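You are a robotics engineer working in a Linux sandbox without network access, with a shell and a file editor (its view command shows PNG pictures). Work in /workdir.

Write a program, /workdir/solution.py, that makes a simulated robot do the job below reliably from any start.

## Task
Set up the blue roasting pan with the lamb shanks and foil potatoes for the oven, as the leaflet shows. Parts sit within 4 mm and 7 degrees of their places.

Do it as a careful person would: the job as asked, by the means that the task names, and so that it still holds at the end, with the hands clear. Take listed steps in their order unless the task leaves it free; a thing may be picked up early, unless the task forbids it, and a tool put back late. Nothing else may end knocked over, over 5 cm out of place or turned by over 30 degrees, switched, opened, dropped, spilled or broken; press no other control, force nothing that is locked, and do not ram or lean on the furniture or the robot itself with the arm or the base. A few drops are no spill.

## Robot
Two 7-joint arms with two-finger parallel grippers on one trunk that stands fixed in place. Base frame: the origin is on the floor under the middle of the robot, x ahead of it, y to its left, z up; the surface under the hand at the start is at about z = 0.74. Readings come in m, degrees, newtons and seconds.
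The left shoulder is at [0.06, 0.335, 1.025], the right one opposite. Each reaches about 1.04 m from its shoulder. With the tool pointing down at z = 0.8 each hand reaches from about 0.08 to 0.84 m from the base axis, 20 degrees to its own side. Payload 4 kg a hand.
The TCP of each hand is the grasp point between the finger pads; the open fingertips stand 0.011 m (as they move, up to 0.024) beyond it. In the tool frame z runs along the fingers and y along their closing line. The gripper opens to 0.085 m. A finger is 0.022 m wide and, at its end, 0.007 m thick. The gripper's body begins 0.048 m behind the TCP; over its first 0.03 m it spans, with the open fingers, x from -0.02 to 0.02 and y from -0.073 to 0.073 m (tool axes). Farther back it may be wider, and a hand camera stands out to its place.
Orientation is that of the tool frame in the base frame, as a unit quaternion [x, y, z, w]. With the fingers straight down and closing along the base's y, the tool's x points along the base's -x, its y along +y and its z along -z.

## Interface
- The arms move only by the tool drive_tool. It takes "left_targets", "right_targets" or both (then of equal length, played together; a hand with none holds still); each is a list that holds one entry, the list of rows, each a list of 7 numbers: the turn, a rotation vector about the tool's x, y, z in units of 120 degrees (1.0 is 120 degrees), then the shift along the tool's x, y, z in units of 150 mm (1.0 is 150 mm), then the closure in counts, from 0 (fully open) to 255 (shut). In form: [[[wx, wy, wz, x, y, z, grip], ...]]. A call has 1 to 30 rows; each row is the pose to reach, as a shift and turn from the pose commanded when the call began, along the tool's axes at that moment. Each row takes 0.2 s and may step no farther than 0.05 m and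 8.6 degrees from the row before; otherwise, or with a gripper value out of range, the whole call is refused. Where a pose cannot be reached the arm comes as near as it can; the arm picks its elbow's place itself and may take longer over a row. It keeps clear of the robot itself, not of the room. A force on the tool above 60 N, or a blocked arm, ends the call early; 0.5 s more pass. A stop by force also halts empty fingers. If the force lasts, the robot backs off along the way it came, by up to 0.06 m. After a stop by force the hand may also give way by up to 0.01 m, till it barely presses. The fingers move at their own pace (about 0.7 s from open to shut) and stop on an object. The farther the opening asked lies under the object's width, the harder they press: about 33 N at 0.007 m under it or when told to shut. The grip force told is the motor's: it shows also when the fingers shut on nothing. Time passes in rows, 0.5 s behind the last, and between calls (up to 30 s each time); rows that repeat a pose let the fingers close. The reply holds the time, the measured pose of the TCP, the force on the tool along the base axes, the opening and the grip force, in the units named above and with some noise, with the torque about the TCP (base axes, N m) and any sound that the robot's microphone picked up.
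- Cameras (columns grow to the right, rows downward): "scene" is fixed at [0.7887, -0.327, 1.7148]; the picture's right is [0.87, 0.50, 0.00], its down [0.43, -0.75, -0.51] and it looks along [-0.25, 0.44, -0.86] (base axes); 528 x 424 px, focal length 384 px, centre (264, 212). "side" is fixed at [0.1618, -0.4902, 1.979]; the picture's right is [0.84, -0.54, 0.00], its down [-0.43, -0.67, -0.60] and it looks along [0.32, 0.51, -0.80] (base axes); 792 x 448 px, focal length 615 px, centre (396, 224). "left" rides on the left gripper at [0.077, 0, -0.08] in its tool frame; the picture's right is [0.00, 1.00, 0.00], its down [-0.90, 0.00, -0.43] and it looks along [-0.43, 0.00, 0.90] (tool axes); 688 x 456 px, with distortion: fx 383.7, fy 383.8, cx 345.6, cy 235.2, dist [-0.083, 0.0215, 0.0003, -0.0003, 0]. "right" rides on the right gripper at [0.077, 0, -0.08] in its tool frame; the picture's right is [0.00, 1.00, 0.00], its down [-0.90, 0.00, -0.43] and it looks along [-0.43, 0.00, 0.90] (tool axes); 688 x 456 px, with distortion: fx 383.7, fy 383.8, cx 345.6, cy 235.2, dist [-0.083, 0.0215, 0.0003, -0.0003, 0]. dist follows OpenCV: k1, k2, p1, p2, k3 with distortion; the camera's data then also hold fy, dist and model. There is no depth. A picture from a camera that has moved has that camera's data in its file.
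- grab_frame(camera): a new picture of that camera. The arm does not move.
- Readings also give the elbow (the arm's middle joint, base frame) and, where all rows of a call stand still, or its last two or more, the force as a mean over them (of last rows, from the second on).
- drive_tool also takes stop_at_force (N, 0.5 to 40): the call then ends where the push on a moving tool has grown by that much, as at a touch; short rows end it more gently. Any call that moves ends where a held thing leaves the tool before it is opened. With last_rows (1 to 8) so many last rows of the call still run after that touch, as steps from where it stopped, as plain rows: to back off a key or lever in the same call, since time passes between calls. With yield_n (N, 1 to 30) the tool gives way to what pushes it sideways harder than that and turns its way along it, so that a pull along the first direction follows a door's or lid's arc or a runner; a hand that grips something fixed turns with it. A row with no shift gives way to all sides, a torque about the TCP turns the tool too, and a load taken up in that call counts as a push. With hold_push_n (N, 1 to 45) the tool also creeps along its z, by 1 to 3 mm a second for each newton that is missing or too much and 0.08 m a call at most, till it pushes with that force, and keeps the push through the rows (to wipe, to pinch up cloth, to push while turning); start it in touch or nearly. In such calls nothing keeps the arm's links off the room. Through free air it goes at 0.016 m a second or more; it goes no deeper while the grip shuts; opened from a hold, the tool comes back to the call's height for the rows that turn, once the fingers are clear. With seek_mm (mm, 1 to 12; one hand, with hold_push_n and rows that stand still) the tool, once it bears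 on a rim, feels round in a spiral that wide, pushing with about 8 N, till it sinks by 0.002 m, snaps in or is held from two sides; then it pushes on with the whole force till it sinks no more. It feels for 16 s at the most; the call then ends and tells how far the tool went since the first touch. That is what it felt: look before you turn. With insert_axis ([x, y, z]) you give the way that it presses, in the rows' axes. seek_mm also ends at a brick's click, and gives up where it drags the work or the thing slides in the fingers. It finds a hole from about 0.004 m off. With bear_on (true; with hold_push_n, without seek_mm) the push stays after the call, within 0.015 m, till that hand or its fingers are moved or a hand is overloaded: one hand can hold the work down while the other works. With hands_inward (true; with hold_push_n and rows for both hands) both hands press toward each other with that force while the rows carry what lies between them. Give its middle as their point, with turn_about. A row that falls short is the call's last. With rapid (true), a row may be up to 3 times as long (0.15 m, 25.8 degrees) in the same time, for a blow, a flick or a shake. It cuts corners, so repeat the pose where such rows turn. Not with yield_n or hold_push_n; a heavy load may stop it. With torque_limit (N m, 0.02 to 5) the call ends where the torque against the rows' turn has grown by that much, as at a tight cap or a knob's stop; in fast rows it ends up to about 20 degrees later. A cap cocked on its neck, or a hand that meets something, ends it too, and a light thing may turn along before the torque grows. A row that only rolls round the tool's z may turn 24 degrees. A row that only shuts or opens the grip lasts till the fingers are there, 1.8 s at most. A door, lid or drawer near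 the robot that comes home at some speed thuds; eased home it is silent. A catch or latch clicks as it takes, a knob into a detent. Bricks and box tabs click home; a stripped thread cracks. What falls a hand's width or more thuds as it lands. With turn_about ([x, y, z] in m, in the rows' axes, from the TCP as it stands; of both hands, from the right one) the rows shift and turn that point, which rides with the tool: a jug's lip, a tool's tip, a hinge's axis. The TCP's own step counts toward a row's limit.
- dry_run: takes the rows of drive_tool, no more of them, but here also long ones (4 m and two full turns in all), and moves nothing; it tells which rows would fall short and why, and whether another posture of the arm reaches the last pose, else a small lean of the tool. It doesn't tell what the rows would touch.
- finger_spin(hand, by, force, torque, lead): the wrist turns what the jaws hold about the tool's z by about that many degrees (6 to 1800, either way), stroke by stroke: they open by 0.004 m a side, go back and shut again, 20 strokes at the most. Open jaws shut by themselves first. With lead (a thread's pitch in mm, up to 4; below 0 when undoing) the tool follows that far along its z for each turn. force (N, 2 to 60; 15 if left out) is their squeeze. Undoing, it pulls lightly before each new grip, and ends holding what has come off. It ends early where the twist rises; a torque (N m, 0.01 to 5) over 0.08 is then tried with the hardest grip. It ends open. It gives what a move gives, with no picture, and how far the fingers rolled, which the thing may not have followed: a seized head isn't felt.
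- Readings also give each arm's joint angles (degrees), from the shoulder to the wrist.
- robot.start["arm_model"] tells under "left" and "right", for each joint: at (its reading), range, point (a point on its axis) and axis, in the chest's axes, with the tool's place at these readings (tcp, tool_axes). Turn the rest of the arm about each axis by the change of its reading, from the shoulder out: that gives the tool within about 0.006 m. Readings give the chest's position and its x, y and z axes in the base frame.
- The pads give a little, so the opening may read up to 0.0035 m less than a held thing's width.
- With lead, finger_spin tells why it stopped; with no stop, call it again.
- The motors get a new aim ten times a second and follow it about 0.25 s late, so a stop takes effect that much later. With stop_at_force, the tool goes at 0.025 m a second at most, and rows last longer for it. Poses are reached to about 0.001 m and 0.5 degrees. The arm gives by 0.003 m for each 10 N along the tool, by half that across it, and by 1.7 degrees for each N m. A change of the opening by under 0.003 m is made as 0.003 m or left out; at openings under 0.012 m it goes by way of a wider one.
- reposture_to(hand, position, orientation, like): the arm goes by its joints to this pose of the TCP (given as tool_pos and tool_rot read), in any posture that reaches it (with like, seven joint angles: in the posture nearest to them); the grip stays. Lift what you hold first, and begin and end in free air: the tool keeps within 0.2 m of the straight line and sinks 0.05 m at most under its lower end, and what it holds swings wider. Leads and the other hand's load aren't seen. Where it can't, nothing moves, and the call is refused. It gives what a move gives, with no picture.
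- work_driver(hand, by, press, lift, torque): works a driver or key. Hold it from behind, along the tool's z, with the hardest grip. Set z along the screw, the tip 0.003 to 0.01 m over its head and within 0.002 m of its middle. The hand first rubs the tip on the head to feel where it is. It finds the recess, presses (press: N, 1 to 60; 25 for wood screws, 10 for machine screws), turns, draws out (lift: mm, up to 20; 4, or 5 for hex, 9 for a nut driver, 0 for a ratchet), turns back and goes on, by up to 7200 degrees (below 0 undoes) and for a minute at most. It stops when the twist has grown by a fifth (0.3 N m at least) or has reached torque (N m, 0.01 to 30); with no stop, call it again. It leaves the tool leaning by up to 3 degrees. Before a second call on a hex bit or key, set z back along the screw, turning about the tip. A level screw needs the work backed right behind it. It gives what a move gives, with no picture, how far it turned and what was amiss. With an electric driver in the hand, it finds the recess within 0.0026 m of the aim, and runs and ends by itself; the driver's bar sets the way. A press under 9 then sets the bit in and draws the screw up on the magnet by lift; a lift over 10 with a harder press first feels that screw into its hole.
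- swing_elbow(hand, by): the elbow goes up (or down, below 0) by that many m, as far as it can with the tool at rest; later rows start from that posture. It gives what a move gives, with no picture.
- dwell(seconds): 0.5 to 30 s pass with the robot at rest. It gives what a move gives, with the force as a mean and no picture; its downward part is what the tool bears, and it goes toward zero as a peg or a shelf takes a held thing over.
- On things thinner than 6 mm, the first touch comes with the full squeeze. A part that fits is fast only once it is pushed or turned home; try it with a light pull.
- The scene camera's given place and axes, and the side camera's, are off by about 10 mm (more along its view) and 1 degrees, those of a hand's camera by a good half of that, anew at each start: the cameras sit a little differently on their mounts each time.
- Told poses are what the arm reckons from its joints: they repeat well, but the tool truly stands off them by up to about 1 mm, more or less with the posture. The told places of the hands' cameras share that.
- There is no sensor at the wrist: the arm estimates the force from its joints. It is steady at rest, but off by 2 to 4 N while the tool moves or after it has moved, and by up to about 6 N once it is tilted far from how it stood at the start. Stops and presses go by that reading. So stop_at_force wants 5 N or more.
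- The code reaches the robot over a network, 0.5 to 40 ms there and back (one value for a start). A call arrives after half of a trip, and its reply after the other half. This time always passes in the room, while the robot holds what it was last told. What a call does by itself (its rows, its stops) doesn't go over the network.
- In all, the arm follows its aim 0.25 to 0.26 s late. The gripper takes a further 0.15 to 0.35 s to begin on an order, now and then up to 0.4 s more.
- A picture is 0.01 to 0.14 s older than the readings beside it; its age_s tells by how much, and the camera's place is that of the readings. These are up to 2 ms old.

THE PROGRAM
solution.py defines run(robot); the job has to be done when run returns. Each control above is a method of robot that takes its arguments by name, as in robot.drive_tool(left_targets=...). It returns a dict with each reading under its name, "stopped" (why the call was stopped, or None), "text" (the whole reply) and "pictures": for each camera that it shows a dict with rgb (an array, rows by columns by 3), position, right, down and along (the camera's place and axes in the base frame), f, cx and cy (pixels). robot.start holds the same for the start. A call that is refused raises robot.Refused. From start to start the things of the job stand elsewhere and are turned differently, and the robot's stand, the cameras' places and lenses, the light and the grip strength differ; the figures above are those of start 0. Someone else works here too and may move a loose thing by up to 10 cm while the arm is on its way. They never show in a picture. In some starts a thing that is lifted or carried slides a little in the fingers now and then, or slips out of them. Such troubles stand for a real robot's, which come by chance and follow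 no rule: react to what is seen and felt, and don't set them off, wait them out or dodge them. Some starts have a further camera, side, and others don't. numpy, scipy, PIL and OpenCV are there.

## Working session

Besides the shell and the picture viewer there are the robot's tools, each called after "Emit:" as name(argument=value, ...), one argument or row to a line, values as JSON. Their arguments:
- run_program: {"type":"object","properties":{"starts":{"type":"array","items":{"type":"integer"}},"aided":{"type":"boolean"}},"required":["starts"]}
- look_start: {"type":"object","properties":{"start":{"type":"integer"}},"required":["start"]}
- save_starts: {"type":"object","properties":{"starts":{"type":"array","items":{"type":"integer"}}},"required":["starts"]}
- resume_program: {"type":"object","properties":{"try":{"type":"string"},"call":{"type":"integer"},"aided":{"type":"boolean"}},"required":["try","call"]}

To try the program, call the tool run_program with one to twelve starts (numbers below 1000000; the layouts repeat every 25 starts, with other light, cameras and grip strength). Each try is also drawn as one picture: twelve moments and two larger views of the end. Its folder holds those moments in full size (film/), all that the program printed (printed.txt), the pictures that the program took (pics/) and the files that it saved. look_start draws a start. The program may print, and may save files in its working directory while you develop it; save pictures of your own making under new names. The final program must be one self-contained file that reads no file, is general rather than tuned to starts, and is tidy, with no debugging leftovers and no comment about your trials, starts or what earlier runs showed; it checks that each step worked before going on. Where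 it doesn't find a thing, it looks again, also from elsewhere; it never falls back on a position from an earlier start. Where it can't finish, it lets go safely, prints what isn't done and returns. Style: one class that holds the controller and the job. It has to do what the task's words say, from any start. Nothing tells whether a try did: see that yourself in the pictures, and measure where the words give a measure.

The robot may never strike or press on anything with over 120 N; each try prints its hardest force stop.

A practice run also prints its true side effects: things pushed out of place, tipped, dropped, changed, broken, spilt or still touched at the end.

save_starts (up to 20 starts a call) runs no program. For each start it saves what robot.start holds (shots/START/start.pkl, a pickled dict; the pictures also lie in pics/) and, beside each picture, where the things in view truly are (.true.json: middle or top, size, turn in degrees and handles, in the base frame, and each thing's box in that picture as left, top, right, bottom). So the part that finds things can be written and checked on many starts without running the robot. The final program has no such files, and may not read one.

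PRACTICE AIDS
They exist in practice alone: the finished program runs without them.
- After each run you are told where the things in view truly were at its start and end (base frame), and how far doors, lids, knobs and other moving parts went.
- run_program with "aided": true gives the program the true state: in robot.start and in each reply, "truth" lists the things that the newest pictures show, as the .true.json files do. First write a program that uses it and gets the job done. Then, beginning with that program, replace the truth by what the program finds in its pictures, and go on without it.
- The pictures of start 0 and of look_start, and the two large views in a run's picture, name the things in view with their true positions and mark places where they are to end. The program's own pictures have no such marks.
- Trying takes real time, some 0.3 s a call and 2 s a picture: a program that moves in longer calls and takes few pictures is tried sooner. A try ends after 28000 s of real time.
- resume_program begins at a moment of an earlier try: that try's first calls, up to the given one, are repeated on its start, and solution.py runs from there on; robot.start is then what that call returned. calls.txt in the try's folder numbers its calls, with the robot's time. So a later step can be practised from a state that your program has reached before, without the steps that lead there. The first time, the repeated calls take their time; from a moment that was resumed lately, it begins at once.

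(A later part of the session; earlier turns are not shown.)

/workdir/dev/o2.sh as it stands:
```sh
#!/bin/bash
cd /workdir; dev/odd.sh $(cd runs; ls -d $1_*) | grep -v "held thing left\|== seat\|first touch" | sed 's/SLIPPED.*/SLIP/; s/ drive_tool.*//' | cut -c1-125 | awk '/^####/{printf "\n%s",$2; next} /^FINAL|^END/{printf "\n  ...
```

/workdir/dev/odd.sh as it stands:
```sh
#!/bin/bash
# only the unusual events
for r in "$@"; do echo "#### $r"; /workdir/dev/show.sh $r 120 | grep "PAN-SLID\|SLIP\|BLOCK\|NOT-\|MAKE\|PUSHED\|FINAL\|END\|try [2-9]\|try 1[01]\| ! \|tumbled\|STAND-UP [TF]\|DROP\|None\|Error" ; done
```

Emit:
run_program(
  starts=[516,609,518,519,520,521,522,523,524,600,601,602],
  aided=true,
)

```text
start 516: the program ran to its end; ended at 469 s after 300 calls; force stops 0; side effects: none; picture: runs/036_start516/film.png
truly, at the start (base frame, m): pan divider middle [0.438, 0.314, 0.762], turned -177.0 degrees; bone rest middle [0.497, 0.614, 0.761], turned 78.0 degrees; potato rack middle [0.895, 0.05, 0.768], turned 94.0 degrees; lamb shank middle [0.753, 0.755, 0.77], turned 0.0 degrees; lamb shank middle [0.415, 0.477, 0.769], turned -6.0 degrees; foil-wrapped potato middle [0.49, 0.152, 0.764], turned -35.0 degrees; foil-wrapped potato middle [0.452, -0.049, 0.764], turned 103.0 degrees; foil-wrapped potato middle [0.61, 0.141, 0.764], turned -158.0 degrees; foil-wrapped potato middle [0.554, -0.012, 0.764], turned 21.0 degrees; blue roasting pan middle [0.68, 0.365, 0.766], turned -90.0 degrees; flame ring middle [0.58, -0.17, 0.746], turned -90.0 degrees; gas knob middle [0.513, -0.26, 0.752], turned -90.0 degrees; red meat board middle [0.693, 0.645, 0.745], turned -90.0 degrees; gas jet middle [0.515, -0.32, 0.749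], turned -90.0 degrees
truly, at the end (base frame, m): pan divider middle [0.68, 0.365, 0.767], turned -90.0 degrees; bone rest middle [0.726, 0.442, 0.766], turned 90.0 degrees; potato rack middle [0.68, 0.288, 0.773], turned 90.0 degrees; lamb shank middle [0.68, 0.408, 0.774], turned 0.0 degrees; lamb shank middle [0.679, 0.474, 0.774], turned 0.0 degrees; foil-wrapped potato middle [0.728, 0.256, 0.773], turned -1.0 degrees; foil-wrapped potato middle [0.632, 0.322, 0.773], turned 177.0 degrees; foil-wrapped potato middle [0.633, 0.254, 0.773], turned 0.0 degrees; foil-wrapped potato middle [0.728, 0.322, 0.773], turned -2.0 degrees; blue roasting pan middle [0.68, 0.365, 0.766], turned -90.0 degrees; gas jet middle [0.515, -0.32, 0.749], turned -90.0 degrees; gas knob middle [0.513, -0.26, 0.752], turned -90.0 degrees
The pan is set up as the leaflet shows.

start 609: the program ran to its end; ended at 484 s after 305 calls; force stops 0; side effects: none; picture: runs/036_start609/film.png
truly, at the start (base frame, m): pan divider middle [0.454, 0.551, 0.762], turned -156.0 degrees; bone rest middle [0.453, 0.731, 0.761], turned 8.0 degrees; potato rack middle [0.882, 0.186, 0.768], turned -91.0 degrees; lamb shank middle [0.627, 0.856, 0.771], turned 178.0 degrees; lamb shank middle [0.693, 0.701, 0.779], turned -3.0 degrees; foil-wrapped potato middle [0.54, 0.23, 0.764], turned 97.0 degrees; foil-wrapped potato middle [0.479, 0.062, 0.764], turned 170.0 degrees; foil-wrapped potato middle [0.412, 0.383, 0.764], turned 37.0 degrees; foil-wrapped potato middle [0.613, 0.116, 0.764], turned 50.0 degrees; gas knob middle [0.513, -0.16, 0.752], turned -90.0 degrees; blue roasting pan middle [0.68, 0.465, 0.766], turned -90.0 degrees; flame ring middle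 [0.58, -0.07, 0.746], turned -90.0 degrees; red meat board middle [0.693, 0.746, 0.745], turned -90.0 degrees; gas jet middle [0.515, -0.22, 0.749], turned -90.0 degrees
truly, at the end (base frame, m): pan divider middle [0.679, 0.465, 0.767], turned 90.0 degrees; bone rest middle [0.726, 0.541, 0.766], turned 90.0 degrees; potato rack middle [0.679, 0.388, 0.773], turned -90.0 degrees; lamb shank middle [0.68, 0.508, 0.774], turned 0.0 degrees; lamb shank middle [0.68, 0.574, 0.774], turned 0.0 degrees; foil-wrapped potato middle [0.63, 0.356, 0.773], turned 0.0 degrees; foil-wrapped potato middle [0.63, 0.422, 0.773], turned 177.0 degrees; foil-wrapped potato middle [0.726, 0.356, 0.773], turned -2.0 degrees; foil-wrapped potato middle [0.727, 0.421, 0.773], turned -1.0 degrees; flame cap middle [0.508, -0.433, 0.747], turned -90.0 degrees; inner crown middle [0.513, -0.347, 0.748], turned -90.0 degrees; blue roasting pan middle [0.679, 0.465, 0.766], turned -90.0 degrees; pot support middle [0.569, -0.579, 0.787], turned -90.0 degrees; gas jet middle [0.515, -0.22, 0.749], turned -90.0 degrees; pot support middle [0.615, -0.579, 0.787], turned -90.0 degrees; ring cover middle [0.616, -0.465, 0.746], turned -90.0 degrees
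The pan is set up as the leaflet shows.

start 518: the program ran to its end; ended at 478 s after 317 calls; force stops 0; side effects: none; picture: runs/036_start518/film.png
truly, at the start (base frame, m): pan divider middle [0.428, 0.427, 0.762], turned 55.0 degrees; bone rest middle [0.467, 0.592, 0.761], turned -124.0 degrees; potato rack middle [0.831, 0.043, 0.768], turned -94.0 degrees; lamb shank middle [0.701, 0.659, 0.779], turned 2.0 degrees; lamb shank middle [0.699, 0.567, 0.779], turned -5.0 degrees; foil-wrapped potato middle [0.427, 0.29, 0.764], turned 163.0 degrees; foil-wrapped potato middle [0.317, 0.178, 0.764], turned -7.0 degrees; foil-wrapped potato middle [0.428, 0.073, 0.764], turned 28.0 degrees; foil-wrapped potato middle [0.656, -0.065, 0.764], turned -3.0 degrees; flame ring middle [0.58, -0.22, 0.746], turned -90.0 degrees; blue roasting pan middle [0.68, 0.315, 0.766], turned -90.0 degrees; red meat board middle [0.7, 0.613, 0.745], turned -92.0 degrees; gas knob middle [0.513, -0.31, 0.752], turned -90.0 degrees
truly, at the end (base frame, m): pan divider middle [0.68, 0.316, 0.767], turned 90.0 degrees; bone rest middle [0.726, 0.391, 0.766], turned -90.0 degrees; potato rack middle [0.679, 0.239, 0.773], turned -90.0 degrees; lamb shank middle [0.681, 0.424, 0.774], turned 0.0 degrees; lamb shank middle [0.68, 0.357, 0.774], turned 0.0 degrees; foil-wrapped potato middle [0.728, 0.205, 0.773], turned 180.0 degrees; foil-wrapped potato middle [0.728, 0.271, 0.773], turned -2.0 degrees; foil-wrapped potato middle [0.632, 0.204, 0.773], turned 0.0 degrees; foil-wrapped potato middle [0.633, 0.272, 0.773], turned 1.0 degrees; gas jet middle [0.515, -0.37, 0.749], turned -90.0 degrees; blue roasting pan middle [0.68, 0.315, 0.766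], turned -90.0 degrees; inner crown middle [0.513, -0.497, 0.748], turned -90.0 degrees; gas knob middle [0.513, -0.31, 0.752], turned -90.0 degrees; flame cap middle [0.508, -0.583, 0.747], turned -90.0 degrees
The pan is set up as the leaflet shows.

start 519: the program ran to its end; ended at 413 s after 271 calls; force stops 0; side effects: none; picture: runs/036_start519/film.png
truly, at the start (base frame, m): pan divider middle [0.409, 0.596, 0.762], turned 8.0 degrees; bone rest middle [0.527, 0.45, 0.761], turned 109.0 degrees; potato rack middle [0.848, 0.116, 0.768], turned 18.0 degrees; lamb shank middle [0.706, 0.758, 0.779], turned 6.0 degrees; lamb shank middle [0.709, 0.666, 0.779], turned -1.0 degrees; foil-wrapped potato middle [0.683, 0.163, 0.764], turned -19.0 degrees; foil-wrapped potato middle [0.483, 0.038, 0.764], turned 2.0 degrees; foil-wrapped potato middle [0.523, 0.163, 0.764], turned 160.0 degrees; foil-wrapped potato middle [0.463, 0.283, 0.764], turned 76.0 degrees; flame ring middle [0.63, -0.12, 0.746], turned -90.0 degrees; gas knob middle [0.563, -0.21, 0.752], turned -90.0 degrees; gas jet middle [0.565, -0.27, 0.749], turned -90.0 degrees
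truly, at the end (base frame, m): pan divider middle [0.731, 0.416, 0.767], turned -90.0 degrees; bone rest middle [0.776, 0.491, 0.766], turned -90.0 degrees; potato rack middle [0.731, 0.338, 0.773], turned 90.0 degrees; lamb shank middle [0.729, 0.458, 0.774], turned 1.0 degrees; lamb shank middle [0.729, 0.524, 0.774], turned 0.0 degrees; foil-wrapped potato middle [0.683, 0.371, 0.773], turned 1.0 degrees; foil-wrapped potato middle [0.682, 0.305, 0.773], turned -1.0 degrees; foil-wrapped potato middle [0.778, 0.305, 0.773], turned -180.0 degrees; foil-wrapped potato middle [0.779, 0.372, 0.773], turned 0.0 degrees; inner crown middle [0.563, -0.397, 0.748], turned -90.0 degrees; blue roasting pan middle [0.73, 0.415, 0.766], turned -90.0 degrees; gas jet middle [0.565, -0.27, 0.749], turned -90.0 degrees; gas knob middle [0.563, -0.21, 0.752], turned -90.0 degrees
The pan is set up as the leaflet shows.

start 520: the program ran to its end; ended at 424 s after 271 calls; force stops 0; side effects: none; picture: runs/036_start520/film.png
truly, at the start (base frame, m): pan divider middle [0.454, 0.315, 0.762], turned -141.0 degrees; bone rest middle [0.488, 0.551, 0.761], turned 13.0 degrees; potato rack middle [0.886, -0.005, 0.768], turned 36.0 degrees; lamb shank middle [0.666, 0.672, 0.779], turned -13.0 degrees; lamb shank middle [0.694, 0.551, 0.779], turned -3.0 degrees; foil-wrapped potato middle [0.338, 0.218, 0.764], turned -95.0 degrees; foil-wrapped potato middle [0.577, -0.103, 0.764], turned 68.0 degrees; foil-wrapped potato middle [0.501, 0.102, 0.764], turned 12.0 degrees; foil-wrapped potato middle [0.696, -0.016, 0.764], turned 91.0 degrees; blue roasting pan middle [0.68, 0.315, 0.766], turned -90.0 degrees; flame ring middle [0.58, -0.22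, 0.746], turned -90.0 degrees; red meat board middle [0.693, 0.597, 0.745], turned -90.0 degrees; gas knob middle [0.513, -0.31, 0.752], turned -90.0 degrees; gas jet middle [0.515, -0.37, 0.749], turned -90.0 degrees; spill dish middle [0.736, -0.213, 0.749], turned -90.0 degrees
truly, at the end (base frame, m): pan divider middle [0.68, 0.314, 0.767], turned -90.0 degrees; bone rest middle [0.726, 0.39, 0.766], turned 90.0 degrees; potato rack middle [0.681, 0.239, 0.773], turned 90.0 degrees; lamb shank middle [0.679, 0.424, 0.774], turned 0.0 degrees; lamb shank middle [0.68, 0.358, 0.774], turned 1.0 degrees; foil-wrapped potato middle [0.728, 0.271, 0.773], turned -1.0 degrees; foil-wrapped potato middle [0.63, 0.271, 0.773], turned -180.0 degrees; foil-wrapped potato middle [0.729, 0.204, 0.773], turned -2.0 degrees; foil-wrapped potato middle [0.632, 0.206, 0.773], turned 1.0 degrees; gas jet middle [0.515, -0.37, 0.749], turned -90.0 degrees; blue roasting pan middle [0.68, 0.315, 0.766], turned -90.0 degrees; gas knob middle [0.513, -0.31, 0.752], turned -90.0 degrees; flame cap middle [0.508, -0.583, 0.747], turned -90.0 degrees
The pan is set up as the leaflet shows.

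start 521: the program ran to its end; ended at 394 s after 270 calls; force stops 0; side effects: none; picture: runs/036_start521/film.png
truly, at the start (base frame, m): pan divider middle [0.453, 0.314, 0.762], turned 54.0 degrees; bone rest middle [0.466, 0.483, 0.761], turned 104.0 degrees; potato rack middle [0.896, 0.043, 0.768], turned 148.0 degrees; lamb shank middle [0.363, 0.662, 0.769], turned -28.0 degrees; lamb shank middle [0.694, 0.601, 0.779], turned -3.0 degrees; foil-wrapped potato middle [0.482, 0.154, 0.764], turned -34.0 degrees; foil-wrapped potato middle [0.487, 0.056, 0.764], turned -175.0 degrees; foil-wrapped potato middle [0.677, 0.129, 0.764], turned 159.0 degrees; foil-wrapped potato middle [0.715, 0.01, 0.764], turned -71.0 degrees; blue roasting pan middle [0.68, 0.365, 0.766], turned -90.0 degrees; red meat board middle [0.693, 0.647, 0.745], turned -90.0 degrees; leaflet middle [0.93, 0.529, 0.873], turned -92.0 degrees; flame ring middle [0.58, -0.17, 0.746], turned -90.0 degrees; gas knob middle [0.513, -0.26, 0.752], turned -90.0 degrees
truly, at the end (base frame, m): pan divider middle [0.68, 0.365, 0.767], turned 90.0 degrees; bone rest middle [0.726, 0.441, 0.766], turned 90.0 degrees; potato rack middle [0.68, 0.287, 0.773], turned 91.0 degrees; lamb shank middle [0.68, 0.473, 0.774], turned 0.0 degrees; lamb shank middle [0.681, 0.408, 0.774], turned 0.0 degrees; foil-wrapped potato middle [0.728, 0.255, 0.773], turned 1.0 degrees; foil-wrapped potato middle [0.633, 0.253, 0.773], turned -180.0 degrees; foil-wrapped potato middle [0.73, 0.322, 0.773], turned 178.0 degrees; foil-wrapped potato middle [0.633, 0.322, 0.773], turned -2.0 degrees; inner crown middle [0.513, -0.447, 0.748], turned -90.0 degrees; blue roasting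 pan middle [0.68, 0.365, 0.766], turned -90.0 degrees; gas jet middle [0.515, -0.32, 0.749], turned -90.0 degrees; flame cap middle [0.508, -0.533, 0.747], turned -90.0 degrees; gas knob middle [0.513, -0.26, 0.752], turned -90.0 degrees
The pan is set up as the leaflet shows.

start 522: the program ran to its end; ended at 683 s after 392 calls; force stops 0; side effects: none; picture: runs/036_start522/film.png
truly, at the start (base frame, m): pan divider middle [0.466, 0.437, 0.762], turned -24.0 degrees; bone rest middle [0.569, 0.795, 0.761], turned -94.0 degrees; potato rack middle [0.916, 0.159, 0.768], turned -163.0 degrees; lamb shank middle [0.741, 0.804, 0.779], turned 4.0 degrees; lamb shank middle [0.462, 0.756, 0.769], turned 129.0 degrees; foil-wrapped potato middle [0.541, 0.277, 0.764], turned 112.0 degrees; foil-wrapped potato middle [0.589, 0.084, 0.764], turned 161.0 degrees; foil-wrapped potato middle [0.761, 0.223, 0.764], turned 26.0 degrees; foil-wrapped potato middle [0.728, 0.094, 0.764], turned 84.0 degrees; gas knob middle [0.563, -0.16, 0.752], turned -90.0 degrees; blue roasting pan middle [0.73, 0.465, 0.766], turned -90.0 degrees; flame ring middle [0.63, -0.07, 0.746], turned -90.0 degrees; gas jet middle [0.565, -0.22, 0.749], turned -90.0 degrees
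truly, at the end (base frame, m): pan divider middle [0.731, 0.466, 0.767], turned -90.0 degrees; bone rest middle [0.776, 0.541, 0.766], turned -90.0 degrees; potato rack middle [0.731, 0.387, 0.773], turned -90.0 degrees; lamb shank middle [0.729, 0.575, 0.774], turned 1.0 degrees; lamb shank middle [0.732, 0.507, 0.774], turned 0.0 degrees; foil-wrapped potato middle [0.779, 0.423, 0.774], turned -179.0 degrees; foil-wrapped potato middle [0.778, 0.354, 0.773], turned 179.0 degrees; foil-wrapped potato middle [0.682, 0.421, 0.773], turned -3.0 degrees; foil-wrapped potato middle [0.682, 0.355, 0.773], turned 0.0 degrees; blue roasting pan middle [0.73, 0.465, 0.766], turned -90.0 degrees; gas jet middle [0.565, -0.22, 0.749], turned -90.0 degrees
The pan is set up as the leaflet shows.

start 523: the program ran to its end; ended at 409 s after 269 calls; force stops 0; side effects: none; picture: runs/036_start523/film.png
truly, at the start (base frame, m): pan divider middle [0.587, 0.306, 0.762], turned 5.0 degrees; bone rest middle [0.522, 0.391, 0.761], turned 100.0 degrees; potato rack middle [0.87, -0.007, 0.768], turned 90.0 degrees; lamb shank middle [0.509, 0.537, 0.769], turned -177.0 degrees; lamb shank middle [0.683, 0.672, 0.779], turned -5.0 degrees; foil-wrapped potato middle [0.505, 0.226, 0.764], turned 121.0 degrees; foil-wrapped potato middle [0.504, -0.102, 0.764], turned -87.0 degrees; foil-wrapped potato middle [0.685, 0.023, 0.764], turned 163.0 degrees; foil-wrapped potato middle [0.528, 0.021, 0.764], turned 160.0 degrees; flame ring middle [0.63, -0.22, 0.746], turned -90.0 degrees; gas knob middle [0.563, -0.31, 0.752], turned -90.0 degrees; gas jet middle [0.565, -0.37, 0.749], turned -90.0 degrees; spill dish middle [0.786, -0.213, 0.749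], turned -90.0 degrees; blue roasting pan middle [0.73, 0.315, 0.766], turned -90.0 degrees
truly, at the end (base frame, m): pan divider middle [0.731, 0.316, 0.767], turned 90.0 degrees; bone rest middle [0.776, 0.392, 0.766], turned -90.0 degrees; potato rack middle [0.731, 0.239, 0.773], turned 90.0 degrees; lamb shank middle [0.729, 0.359, 0.774], turned 0.0 degrees; lamb shank middle [0.729, 0.424, 0.774], turned 0.0 degrees; foil-wrapped potato middle [0.777, 0.204, 0.773], turned 179.0 degrees; foil-wrapped potato middle [0.682, 0.272, 0.773], turned -1.0 degrees; foil-wrapped potato middle [0.681, 0.203, 0.773], turned 179.0 degrees; foil-wrapped potato middle [0.778, 0.272, 0.773], turned 179.0 degrees; blue roasting pan middle [0.73, 0.315, 0.766], turned -90.0 degrees; gas knob middle [0.563, -0.31, 0.752], turned -90.0 degrees
The pan is set up as the leaflet shows.

start 524: the program ran to its end; ended at 382 s after 245 calls; force stops 0; side effects: none; picture: runs/036_start524/film.png
truly, at the start (base frame, m): pan divider middle [0.547, 0.326, 0.762], turned 10.0 degrees; bone rest middle [0.429, 0.426, 0.761], turned -159.0 degrees; potato rack middle [0.908, -0.022, 0.768], turned 74.0 degrees; lamb shank middle [0.735, 0.652, 0.779], turned 1.0 degrees; lamb shank middle [0.484, 0.656, 0.769], turned 119.0 degrees; foil-wrapped potato middle [0.662, -0.068, 0.764], turned 146.0 degrees; foil-wrapped potato middle [0.49, 0.01, 0.764], turned -9.0 degrees; foil-wrapped potato middle [0.6, 0.079, 0.764], turned 5.0 degrees; foil-wrapped potato middle [0.438, 0.252, 0.764], turned 152.0 degrees; inner crown middle [0.563, -0.497, 0.748], turned -90.0 degrees; flame cap middle [0.558, -0.583, 0.747], turned -90.0 degrees; gas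 jet middle [0.565, -0.37, 0.749], turned -90.0 degrees; gas knob middle [0.563, -0.31, 0.752], turned -90.0 degrees; ring cover middle [0.666, -0.615, 0.746], turned -90.0 degrees; gas ring body middle [0.752, -0.425, 0.778], turned -90.0 degrees; pot support middle [0.619, -0.729, 0.787], turned -90.0 degrees
truly, at the end (base frame, m): pan divider middle [0.73, 0.316, 0.767], turned 90.0 degrees; bone rest middle [0.776, 0.392, 0.766], turned -90.0 degrees; potato rack middle [0.732, 0.238, 0.773], turned 90.0 degrees; lamb shank middle [0.729, 0.423, 0.774], turned 0.0 degrees; lamb shank middle [0.73, 0.359, 0.774], turned 0.0 degrees; foil-wrapped potato middle [0.681, 0.272, 0.773], turned -180.0 degrees; foil-wrapped potato middle [0.778, 0.271, 0.773], turned 0.0 degrees; foil-wrapped potato middle [0.683, 0.205, 0.773], turned -2.0 degrees; foil-wrapped potato middle [0.779, 0.204, 0.773], turned 179.0 degrees; gas jet middle [0.565, -0.37, 0.749], turned -90.0 degrees; blue roasting pan middle [0.73, 0.315, 0.766], turned -90.0 degrees; gas knob middle [0.563, -0.31, 0.752], turned -90.0 degrees
The pan is set up as the leaflet shows.

start 600: the program ran to its end; ended at 394 s after 257 calls; force stops 0; side effects: none; picture: runs/036_start600/film.png
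truly, at the start (base frame, m): pan divider middle [0.452, 0.362, 0.762], turned -118.0 degrees; bone rest middle [0.474, 0.587, 0.761], turned -55.0 degrees; potato rack middle [0.886, 0.007, 0.768], turned 72.0 degrees; lamb shank middle [0.714, 0.693, 0.779], turned 15.0 degrees; lamb shank middle [0.697, 0.565, 0.779], turned -2.0 degrees; foil-wrapped potato middle [0.457, 0.188, 0.764], turned -149.0 degrees; foil-wrapped potato middle [0.405, -0.036, 0.764], turned 85.0 degrees; foil-wrapped potato middle [0.699, 0.019, 0.764], turned -40.0 degrees; foil-wrapped potato middle [0.569, 0.072, 0.764], turned 139.0 degrees; blue roasting pan middle [0.68, 0.315, 0.766], turned -90.0 degrees; flame ring middle [0.58, -0.22, 0.746], turned -90.0 degrees
truly, at the end (base frame, m): pan divider middle [0.68, 0.316, 0.767], turned -90.0 degrees; bone rest middle [0.726, 0.39, 0.766], turned 90.0 degrees; potato rack middle [0.679, 0.237, 0.773], turned 90.0 degrees; lamb shank middle [0.681, 0.423, 0.774], turned 0.0 degrees; lamb shank middle [0.68, 0.358, 0.774], turned 1.0 degrees; foil-wrapped potato middle [0.726, 0.203, 0.773], turned 179.0 degrees; foil-wrapped potato middle [0.633, 0.271, 0.773], turned 178.0 degrees; foil-wrapped potato middle [0.728, 0.271, 0.773], turned 1.0 degrees; foil-wrapped potato middle [0.631, 0.204, 0.773], turned -180.0 degrees; blue roasting pan middle [0.68, 0.315, 0.766], turned -90.0 degrees; inner crown middle [0.513, -0.497, 0.748], turned -90.0 degrees; flame cap middle [0.508, -0.583, 0.747], turned -90.0 degrees
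The pan is set up as the leaflet shows.

start 601: the program ran to its end; ended at 417 s after 258 calls; force stops 0; side effects: none; picture: runs/036_start601/film.png
truly, at the start (base frame, m): pan divider middle [0.575, 0.351, 0.762], turned -8.0 degrees; bone rest middle [0.543, 0.616, 0.761], turned -67.0 degrees; potato rack middle [0.895, -0.029, 0.768], turned 2.0 degrees; lamb shank middle [0.777, 0.646, 0.779], turned -19.0 degrees; lamb shank middle [0.436, 0.537, 0.769], turned 73.0 degrees; foil-wrapped potato middle [0.483, 0.335, 0.764], turned 139.0 degrees; foil-wrapped potato middle [0.397, 0.031, 0.764], turned -79.0 degrees; foil-wrapped potato middle [0.486, 0.22, 0.764], turned 79.0 degrees; foil-wrapped potato middle [0.646, 0.051, 0.764], turned 18.0 degrees; blue roasting pan middle [0.73, 0.315, 0.766], turned -90.0 degrees; red meat board middle [0.736, 0.596, 0.745], turned -90.0 degrees; flame ring middle [0.63, -0.22, 0.746], turned -90.0 degrees
truly, at the end (base frame, m): pan divider middle [0.731, 0.316, 0.767], turned -90.0 degrees; bone rest middle [0.776, 0.392, 0.766], turned -91.0 degrees; potato rack middle [0.73, 0.238, 0.773], turned 90.0 degrees; lamb shank middle [0.729, 0.425, 0.774], turned 0.0 degrees; lamb shank middle [0.731, 0.358, 0.774], turned 0.0 degrees; foil-wrapped potato middle [0.779, 0.204, 0.773], turned -179.0 degrees; foil-wrapped potato middle [0.681, 0.272, 0.773], turned -3.0 degrees; foil-wrapped potato middle [0.681, 0.206, 0.773], turned -1.0 degrees; foil-wrapped potato middle [0.778, 0.272, 0.773], turned -2.0 degrees; gas jet middle [0.565, -0.37, 0.749], turned -90.0 degrees; inner crown middle [0.563, -0.497, 0.748], turned -90.0 degrees; blue roasting pan middle [0.73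, 0.315, 0.766], turned -90.0 degrees; gas knob middle [0.563, -0.31, 0.752], turned -90.0 degrees
The pan is set up as the leaflet shows.

start 602: the program ran to its end; ended at 502 s after 328 calls; force stops 0; side effects: none; picture: runs/036_start602/film.png
truly, at the start (base frame, m): pan divider middle [0.422, 0.433, 0.762], turned 107.0 degrees; bone rest middle [0.427, 0.745, 0.761], turned -178.0 degrees; potato rack middle [0.812, 0.096, 0.768], turned 159.0 degrees; lamb shank middle [0.694, 0.743, 0.779], turned 4.0 degrees; lamb shank middle [0.421, 0.575, 0.769], turned 141.0 degrees; foil-wrapped potato middle [0.463, 0.163, 0.764], turned 166.0 degrees; foil-wrapped potato middle [0.471, -0.009, 0.764], turned 106.0 degrees; foil-wrapped potato middle [0.464, 0.312, 0.764], turned -108.0 degrees; foil-wrapped potato middle [0.655, 0.15, 0.764], turned -3.0 degrees; blue roasting pan middle [0.68, 0.415, 0.766], turned -90.0 degrees; red meat board middle [0.693, 0.697, 0.745], turned -90.0 degrees; flame ring middle [0.58, -0.12, 0.746], turned -90.0 degrees; gas knob middle [0.513, -0.21, 0.752], turned -90.0 degrees
truly, at the end (base frame, m): pan divider middle [0.681, 0.416, 0.767], turned 90.0 degrees; bone rest middle [0.726, 0.491, 0.766], turned -90.0 degrees; potato rack middle [0.681, 0.337, 0.773], turned 90.0 degrees; lamb shank middle [0.68, 0.524, 0.774], turned 0.0 degrees; lamb shank middle [0.681, 0.457, 0.774], turned 0.0 degrees; foil-wrapped potato middle [0.633, 0.303, 0.773], turned -180.0 degrees; foil-wrapped potato middle [0.632, 0.371, 0.773], turned 177.0 degrees; foil-wrapped potato middle [0.729, 0.305, 0.773], turned 180.0 degrees; foil-wrapped potato middle [0.728, 0.371, 0.773], turned 0.0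 degrees; inner crown middle [0.513, -0.397, 0.748], turned -90.0 degrees; flame cap middle [0.508, -0.483, 0.747], turned -90.0 degrees; blue roasting pan middle [0.68, 0.415, 0.766], turned -90.0 degrees; gas jet middle [0.515, -0.27, 0.749], turned -90.0 degrees; gas knob middle [0.513, -0.21, 0.752], turned -90.0 degrees
The pan is set up as the leaflet shows.
```

```bash
cd /workdir; dev/o2.sh 036 | cut -c1-1500
```

```text
036_start516 |134 tumbled shank2 [73.9 389.5 24.6] 0.3 T [-0.4 0.7 0.4] -0 tilt 44 |134 MAKE-WAY shank2 |149 MAKE-WAY shank2
   FINAL div(0,0) res(-0,1) rac(0,-0) sha(-1,-0) sha(0,-0) pot(-0,1) pot(1,-1) pot(-0,1) pot(-0,1)
   END t 469.3 calls 300 pics 61 open 0 tries [1, 1, 1, 1, 3, 1, 2, 1, 1]
036_start518 | 72 NOT-TAKEN 0.0199 T [-77.4 8. -55.5] 1 tilt 0 |105 tumbled rest7 [46.2 76. 21.7] 90.1 T [1.4 0.3 -0.7] -0 tilt 0
   FINAL div(0,1) res(-0,0) rac(-1,1) sha(1,-0) sha(0,-1) pot(-0,-0) pot(-0,-1) pot(-0,0) pot(1,1)
   END t 477.5 calls 317 pics 65 open 0 tries [1, 2, 1, 2, 1, 3, 2, 1, 1]
036_start519
   FINAL div(1,1) res(0,0) rac(1,0) sha(-1,0) sha(-1,0) pot(0,0) pot(0,0) pot(1,1) pot(1,0)
   END t 413.2 calls 271 pics 55 open 0 tries [1, 1, 1, 1, 2, 1, 1, 2, 1]
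036_start520
   FINAL div(0,-1) res(-0,-1) rac(1,1) sha(-1,-0) sha(0,-0) pot(1,-1) pot(-0,1) pot(-0,0) pot(-2,0)
   END t 423.8 calls 271 pics 55 open 0 tries [1, 1, 1, 1, 2, 1, 2, 1, 1]
036_start521 |143 PAN-SLID [0.5 0.5] 0.03 T [0.2 -0.2 21.] 0 tilt 0
   FINAL div(0,0) res(-0,0) rac(0,-1) sha(0,-1) sha(1,-0) pot(-0,0) pot(1,-2) pot(2,1) pot(1,1)
   END t 394.1 calls 270 pics 55 open 0 tries [1, 1, 1, 1, 1, 2, 1, 2, 1]
036_start522 | 50 SLIP |157 SLIP |218 SLIP |245 MAKE-WAY potato3 |252 NOT-TAKEN 0.054 T [-0.2 -23. -49.3] 0 tilt 49 |258 MAKE-WAY potato3 |265 NOT-TAKEN 0.0599 T [0.3 -23.1 -58.4] -0 tilt 49 |271 MAKE-WAY potato3 |278 NOT-TAKEN 0.054 T [1. -20.2 -50.7] 0 tilt 49 |284 MAKE-WAY potato3 |291 NOT-TAKEN 0.0599 T [0.3 -20.5 -50.9] -1 tilt 49 |297 MAKE-WAY potato3
   FINAL div(1,1) res(0,0) rac(1,-1) sha(-1,1) sha(2,-1) pot(0,-1) pot(0,-0) pot(1,2) pot(0,-0)
   END t 683.0 calls 392 pics 80 open 0 tries [2, 1, 1, 1, 2, 1, 12, 1, 1]
036_start523 |129 MAKE-WAY shank2 |132 NOT-TAKEN 0.0731 T [51.8 -90.6 -54.2] -76 tilt 42
   FINAL div(1,1) res(0,1) rac(1,1) sha(-1,-0) sha(-1,1) pot(-1,-1) pot(-1,-2) pot(0,1) pot(0,1)
   END t 408.7 calls 269 pics 57 open 0 tries [1, 1, 1, 1, 3, 1, 1, 1, 1]
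036_start524
   FINAL div(0,1) res(0,1) rac(2,-0) sha(-1,-1) sha(0,1) pot(1,-1) pot(1,-0) pot(0,0) pot(-1,1)
   END t 381.6 calls 245 pics 51 open 0 tries [1, 1, 1, 1, 1, 1, 1, 1, 1]
036_start600
   FINAL div(0,1) res(-0,-1) rac(-1,-1) sha(1,-1) sha(0,-0) pot(-2,-2) pot(-1,-1) pot(-0,0) pot(1,0)
   END t 394.4 calls 257 pics 53 open 0 tries [1, 1, 1, 1, 2, 1, 1, 1, 1]
036_start601 |219 PUSHED potato (48, -110, 28) [0. -2. 0.]
   FINAL div(1,1) res(0,1) rac(0,-0) sha(-1,1) sha(1,-0) pot(1,-1) pot(-1,1) pot(0,1) pot(-1,1)
   END t 416.9 calls 258 pics 53 open 0 tries [1, 1, 1, 1, 1, 2, 1, 1, 1]
036_start602 | 49 SLIP |109 BLOCKED [-0.3 0.4 25.6] [-0.9, 2.5, -0.6] 0.0185 T [-0.2 -6. 23.] -1 tilt 22 |141 BLOCKED [-0.5 0.7 46.6] [0.1, 1.0, -3.0] 0.0175 T [-0.8 0. 43.] -2 tilt 3 |188 tumbled rack0 [0.2 -77.8 28.9] -0.1 T [-0.3 -0.2 -0.9] 0 tilt 0
   FINAL div(1,1) res(-0,0) rac(1,-1) sha(0,0) sha(1,-1) pot(1,0) pot(1,-2) pot(-0,0) pot(-0,0)
   END t 502.1 calls 328 pics 68 open 0 tries [2, 1, 3, 1, 1, 1, 1, 1, 1]
036_start609 | 59 PAN-SLID [-0.7 -0.7] -0.06 T [-0.5 0.9 21.] 0 tilt 0 | 72 SLIP |160 tumbled shank2 [-52.3 391.9 24.2] 178.0 T [0.2 0.1 1.8] -0 tilt 35 |160 MAKE-WAY shank2 |266 NOT-TAKEN 0.0683 T [32.2 -69.6 -54.1] -3 tilt 0
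   FINAL div(0,0) res(1,0) rac(0,-0) sha(1,-0) sha(1,-0) pot(-1,1) pot(-1,1) pot(-0,-0) pot(-1,1)
   END t 484.1 calls 305 pics 65 open 0 tries [1, 2, 1, 2, 2, 1, 1, 1, 2]
```

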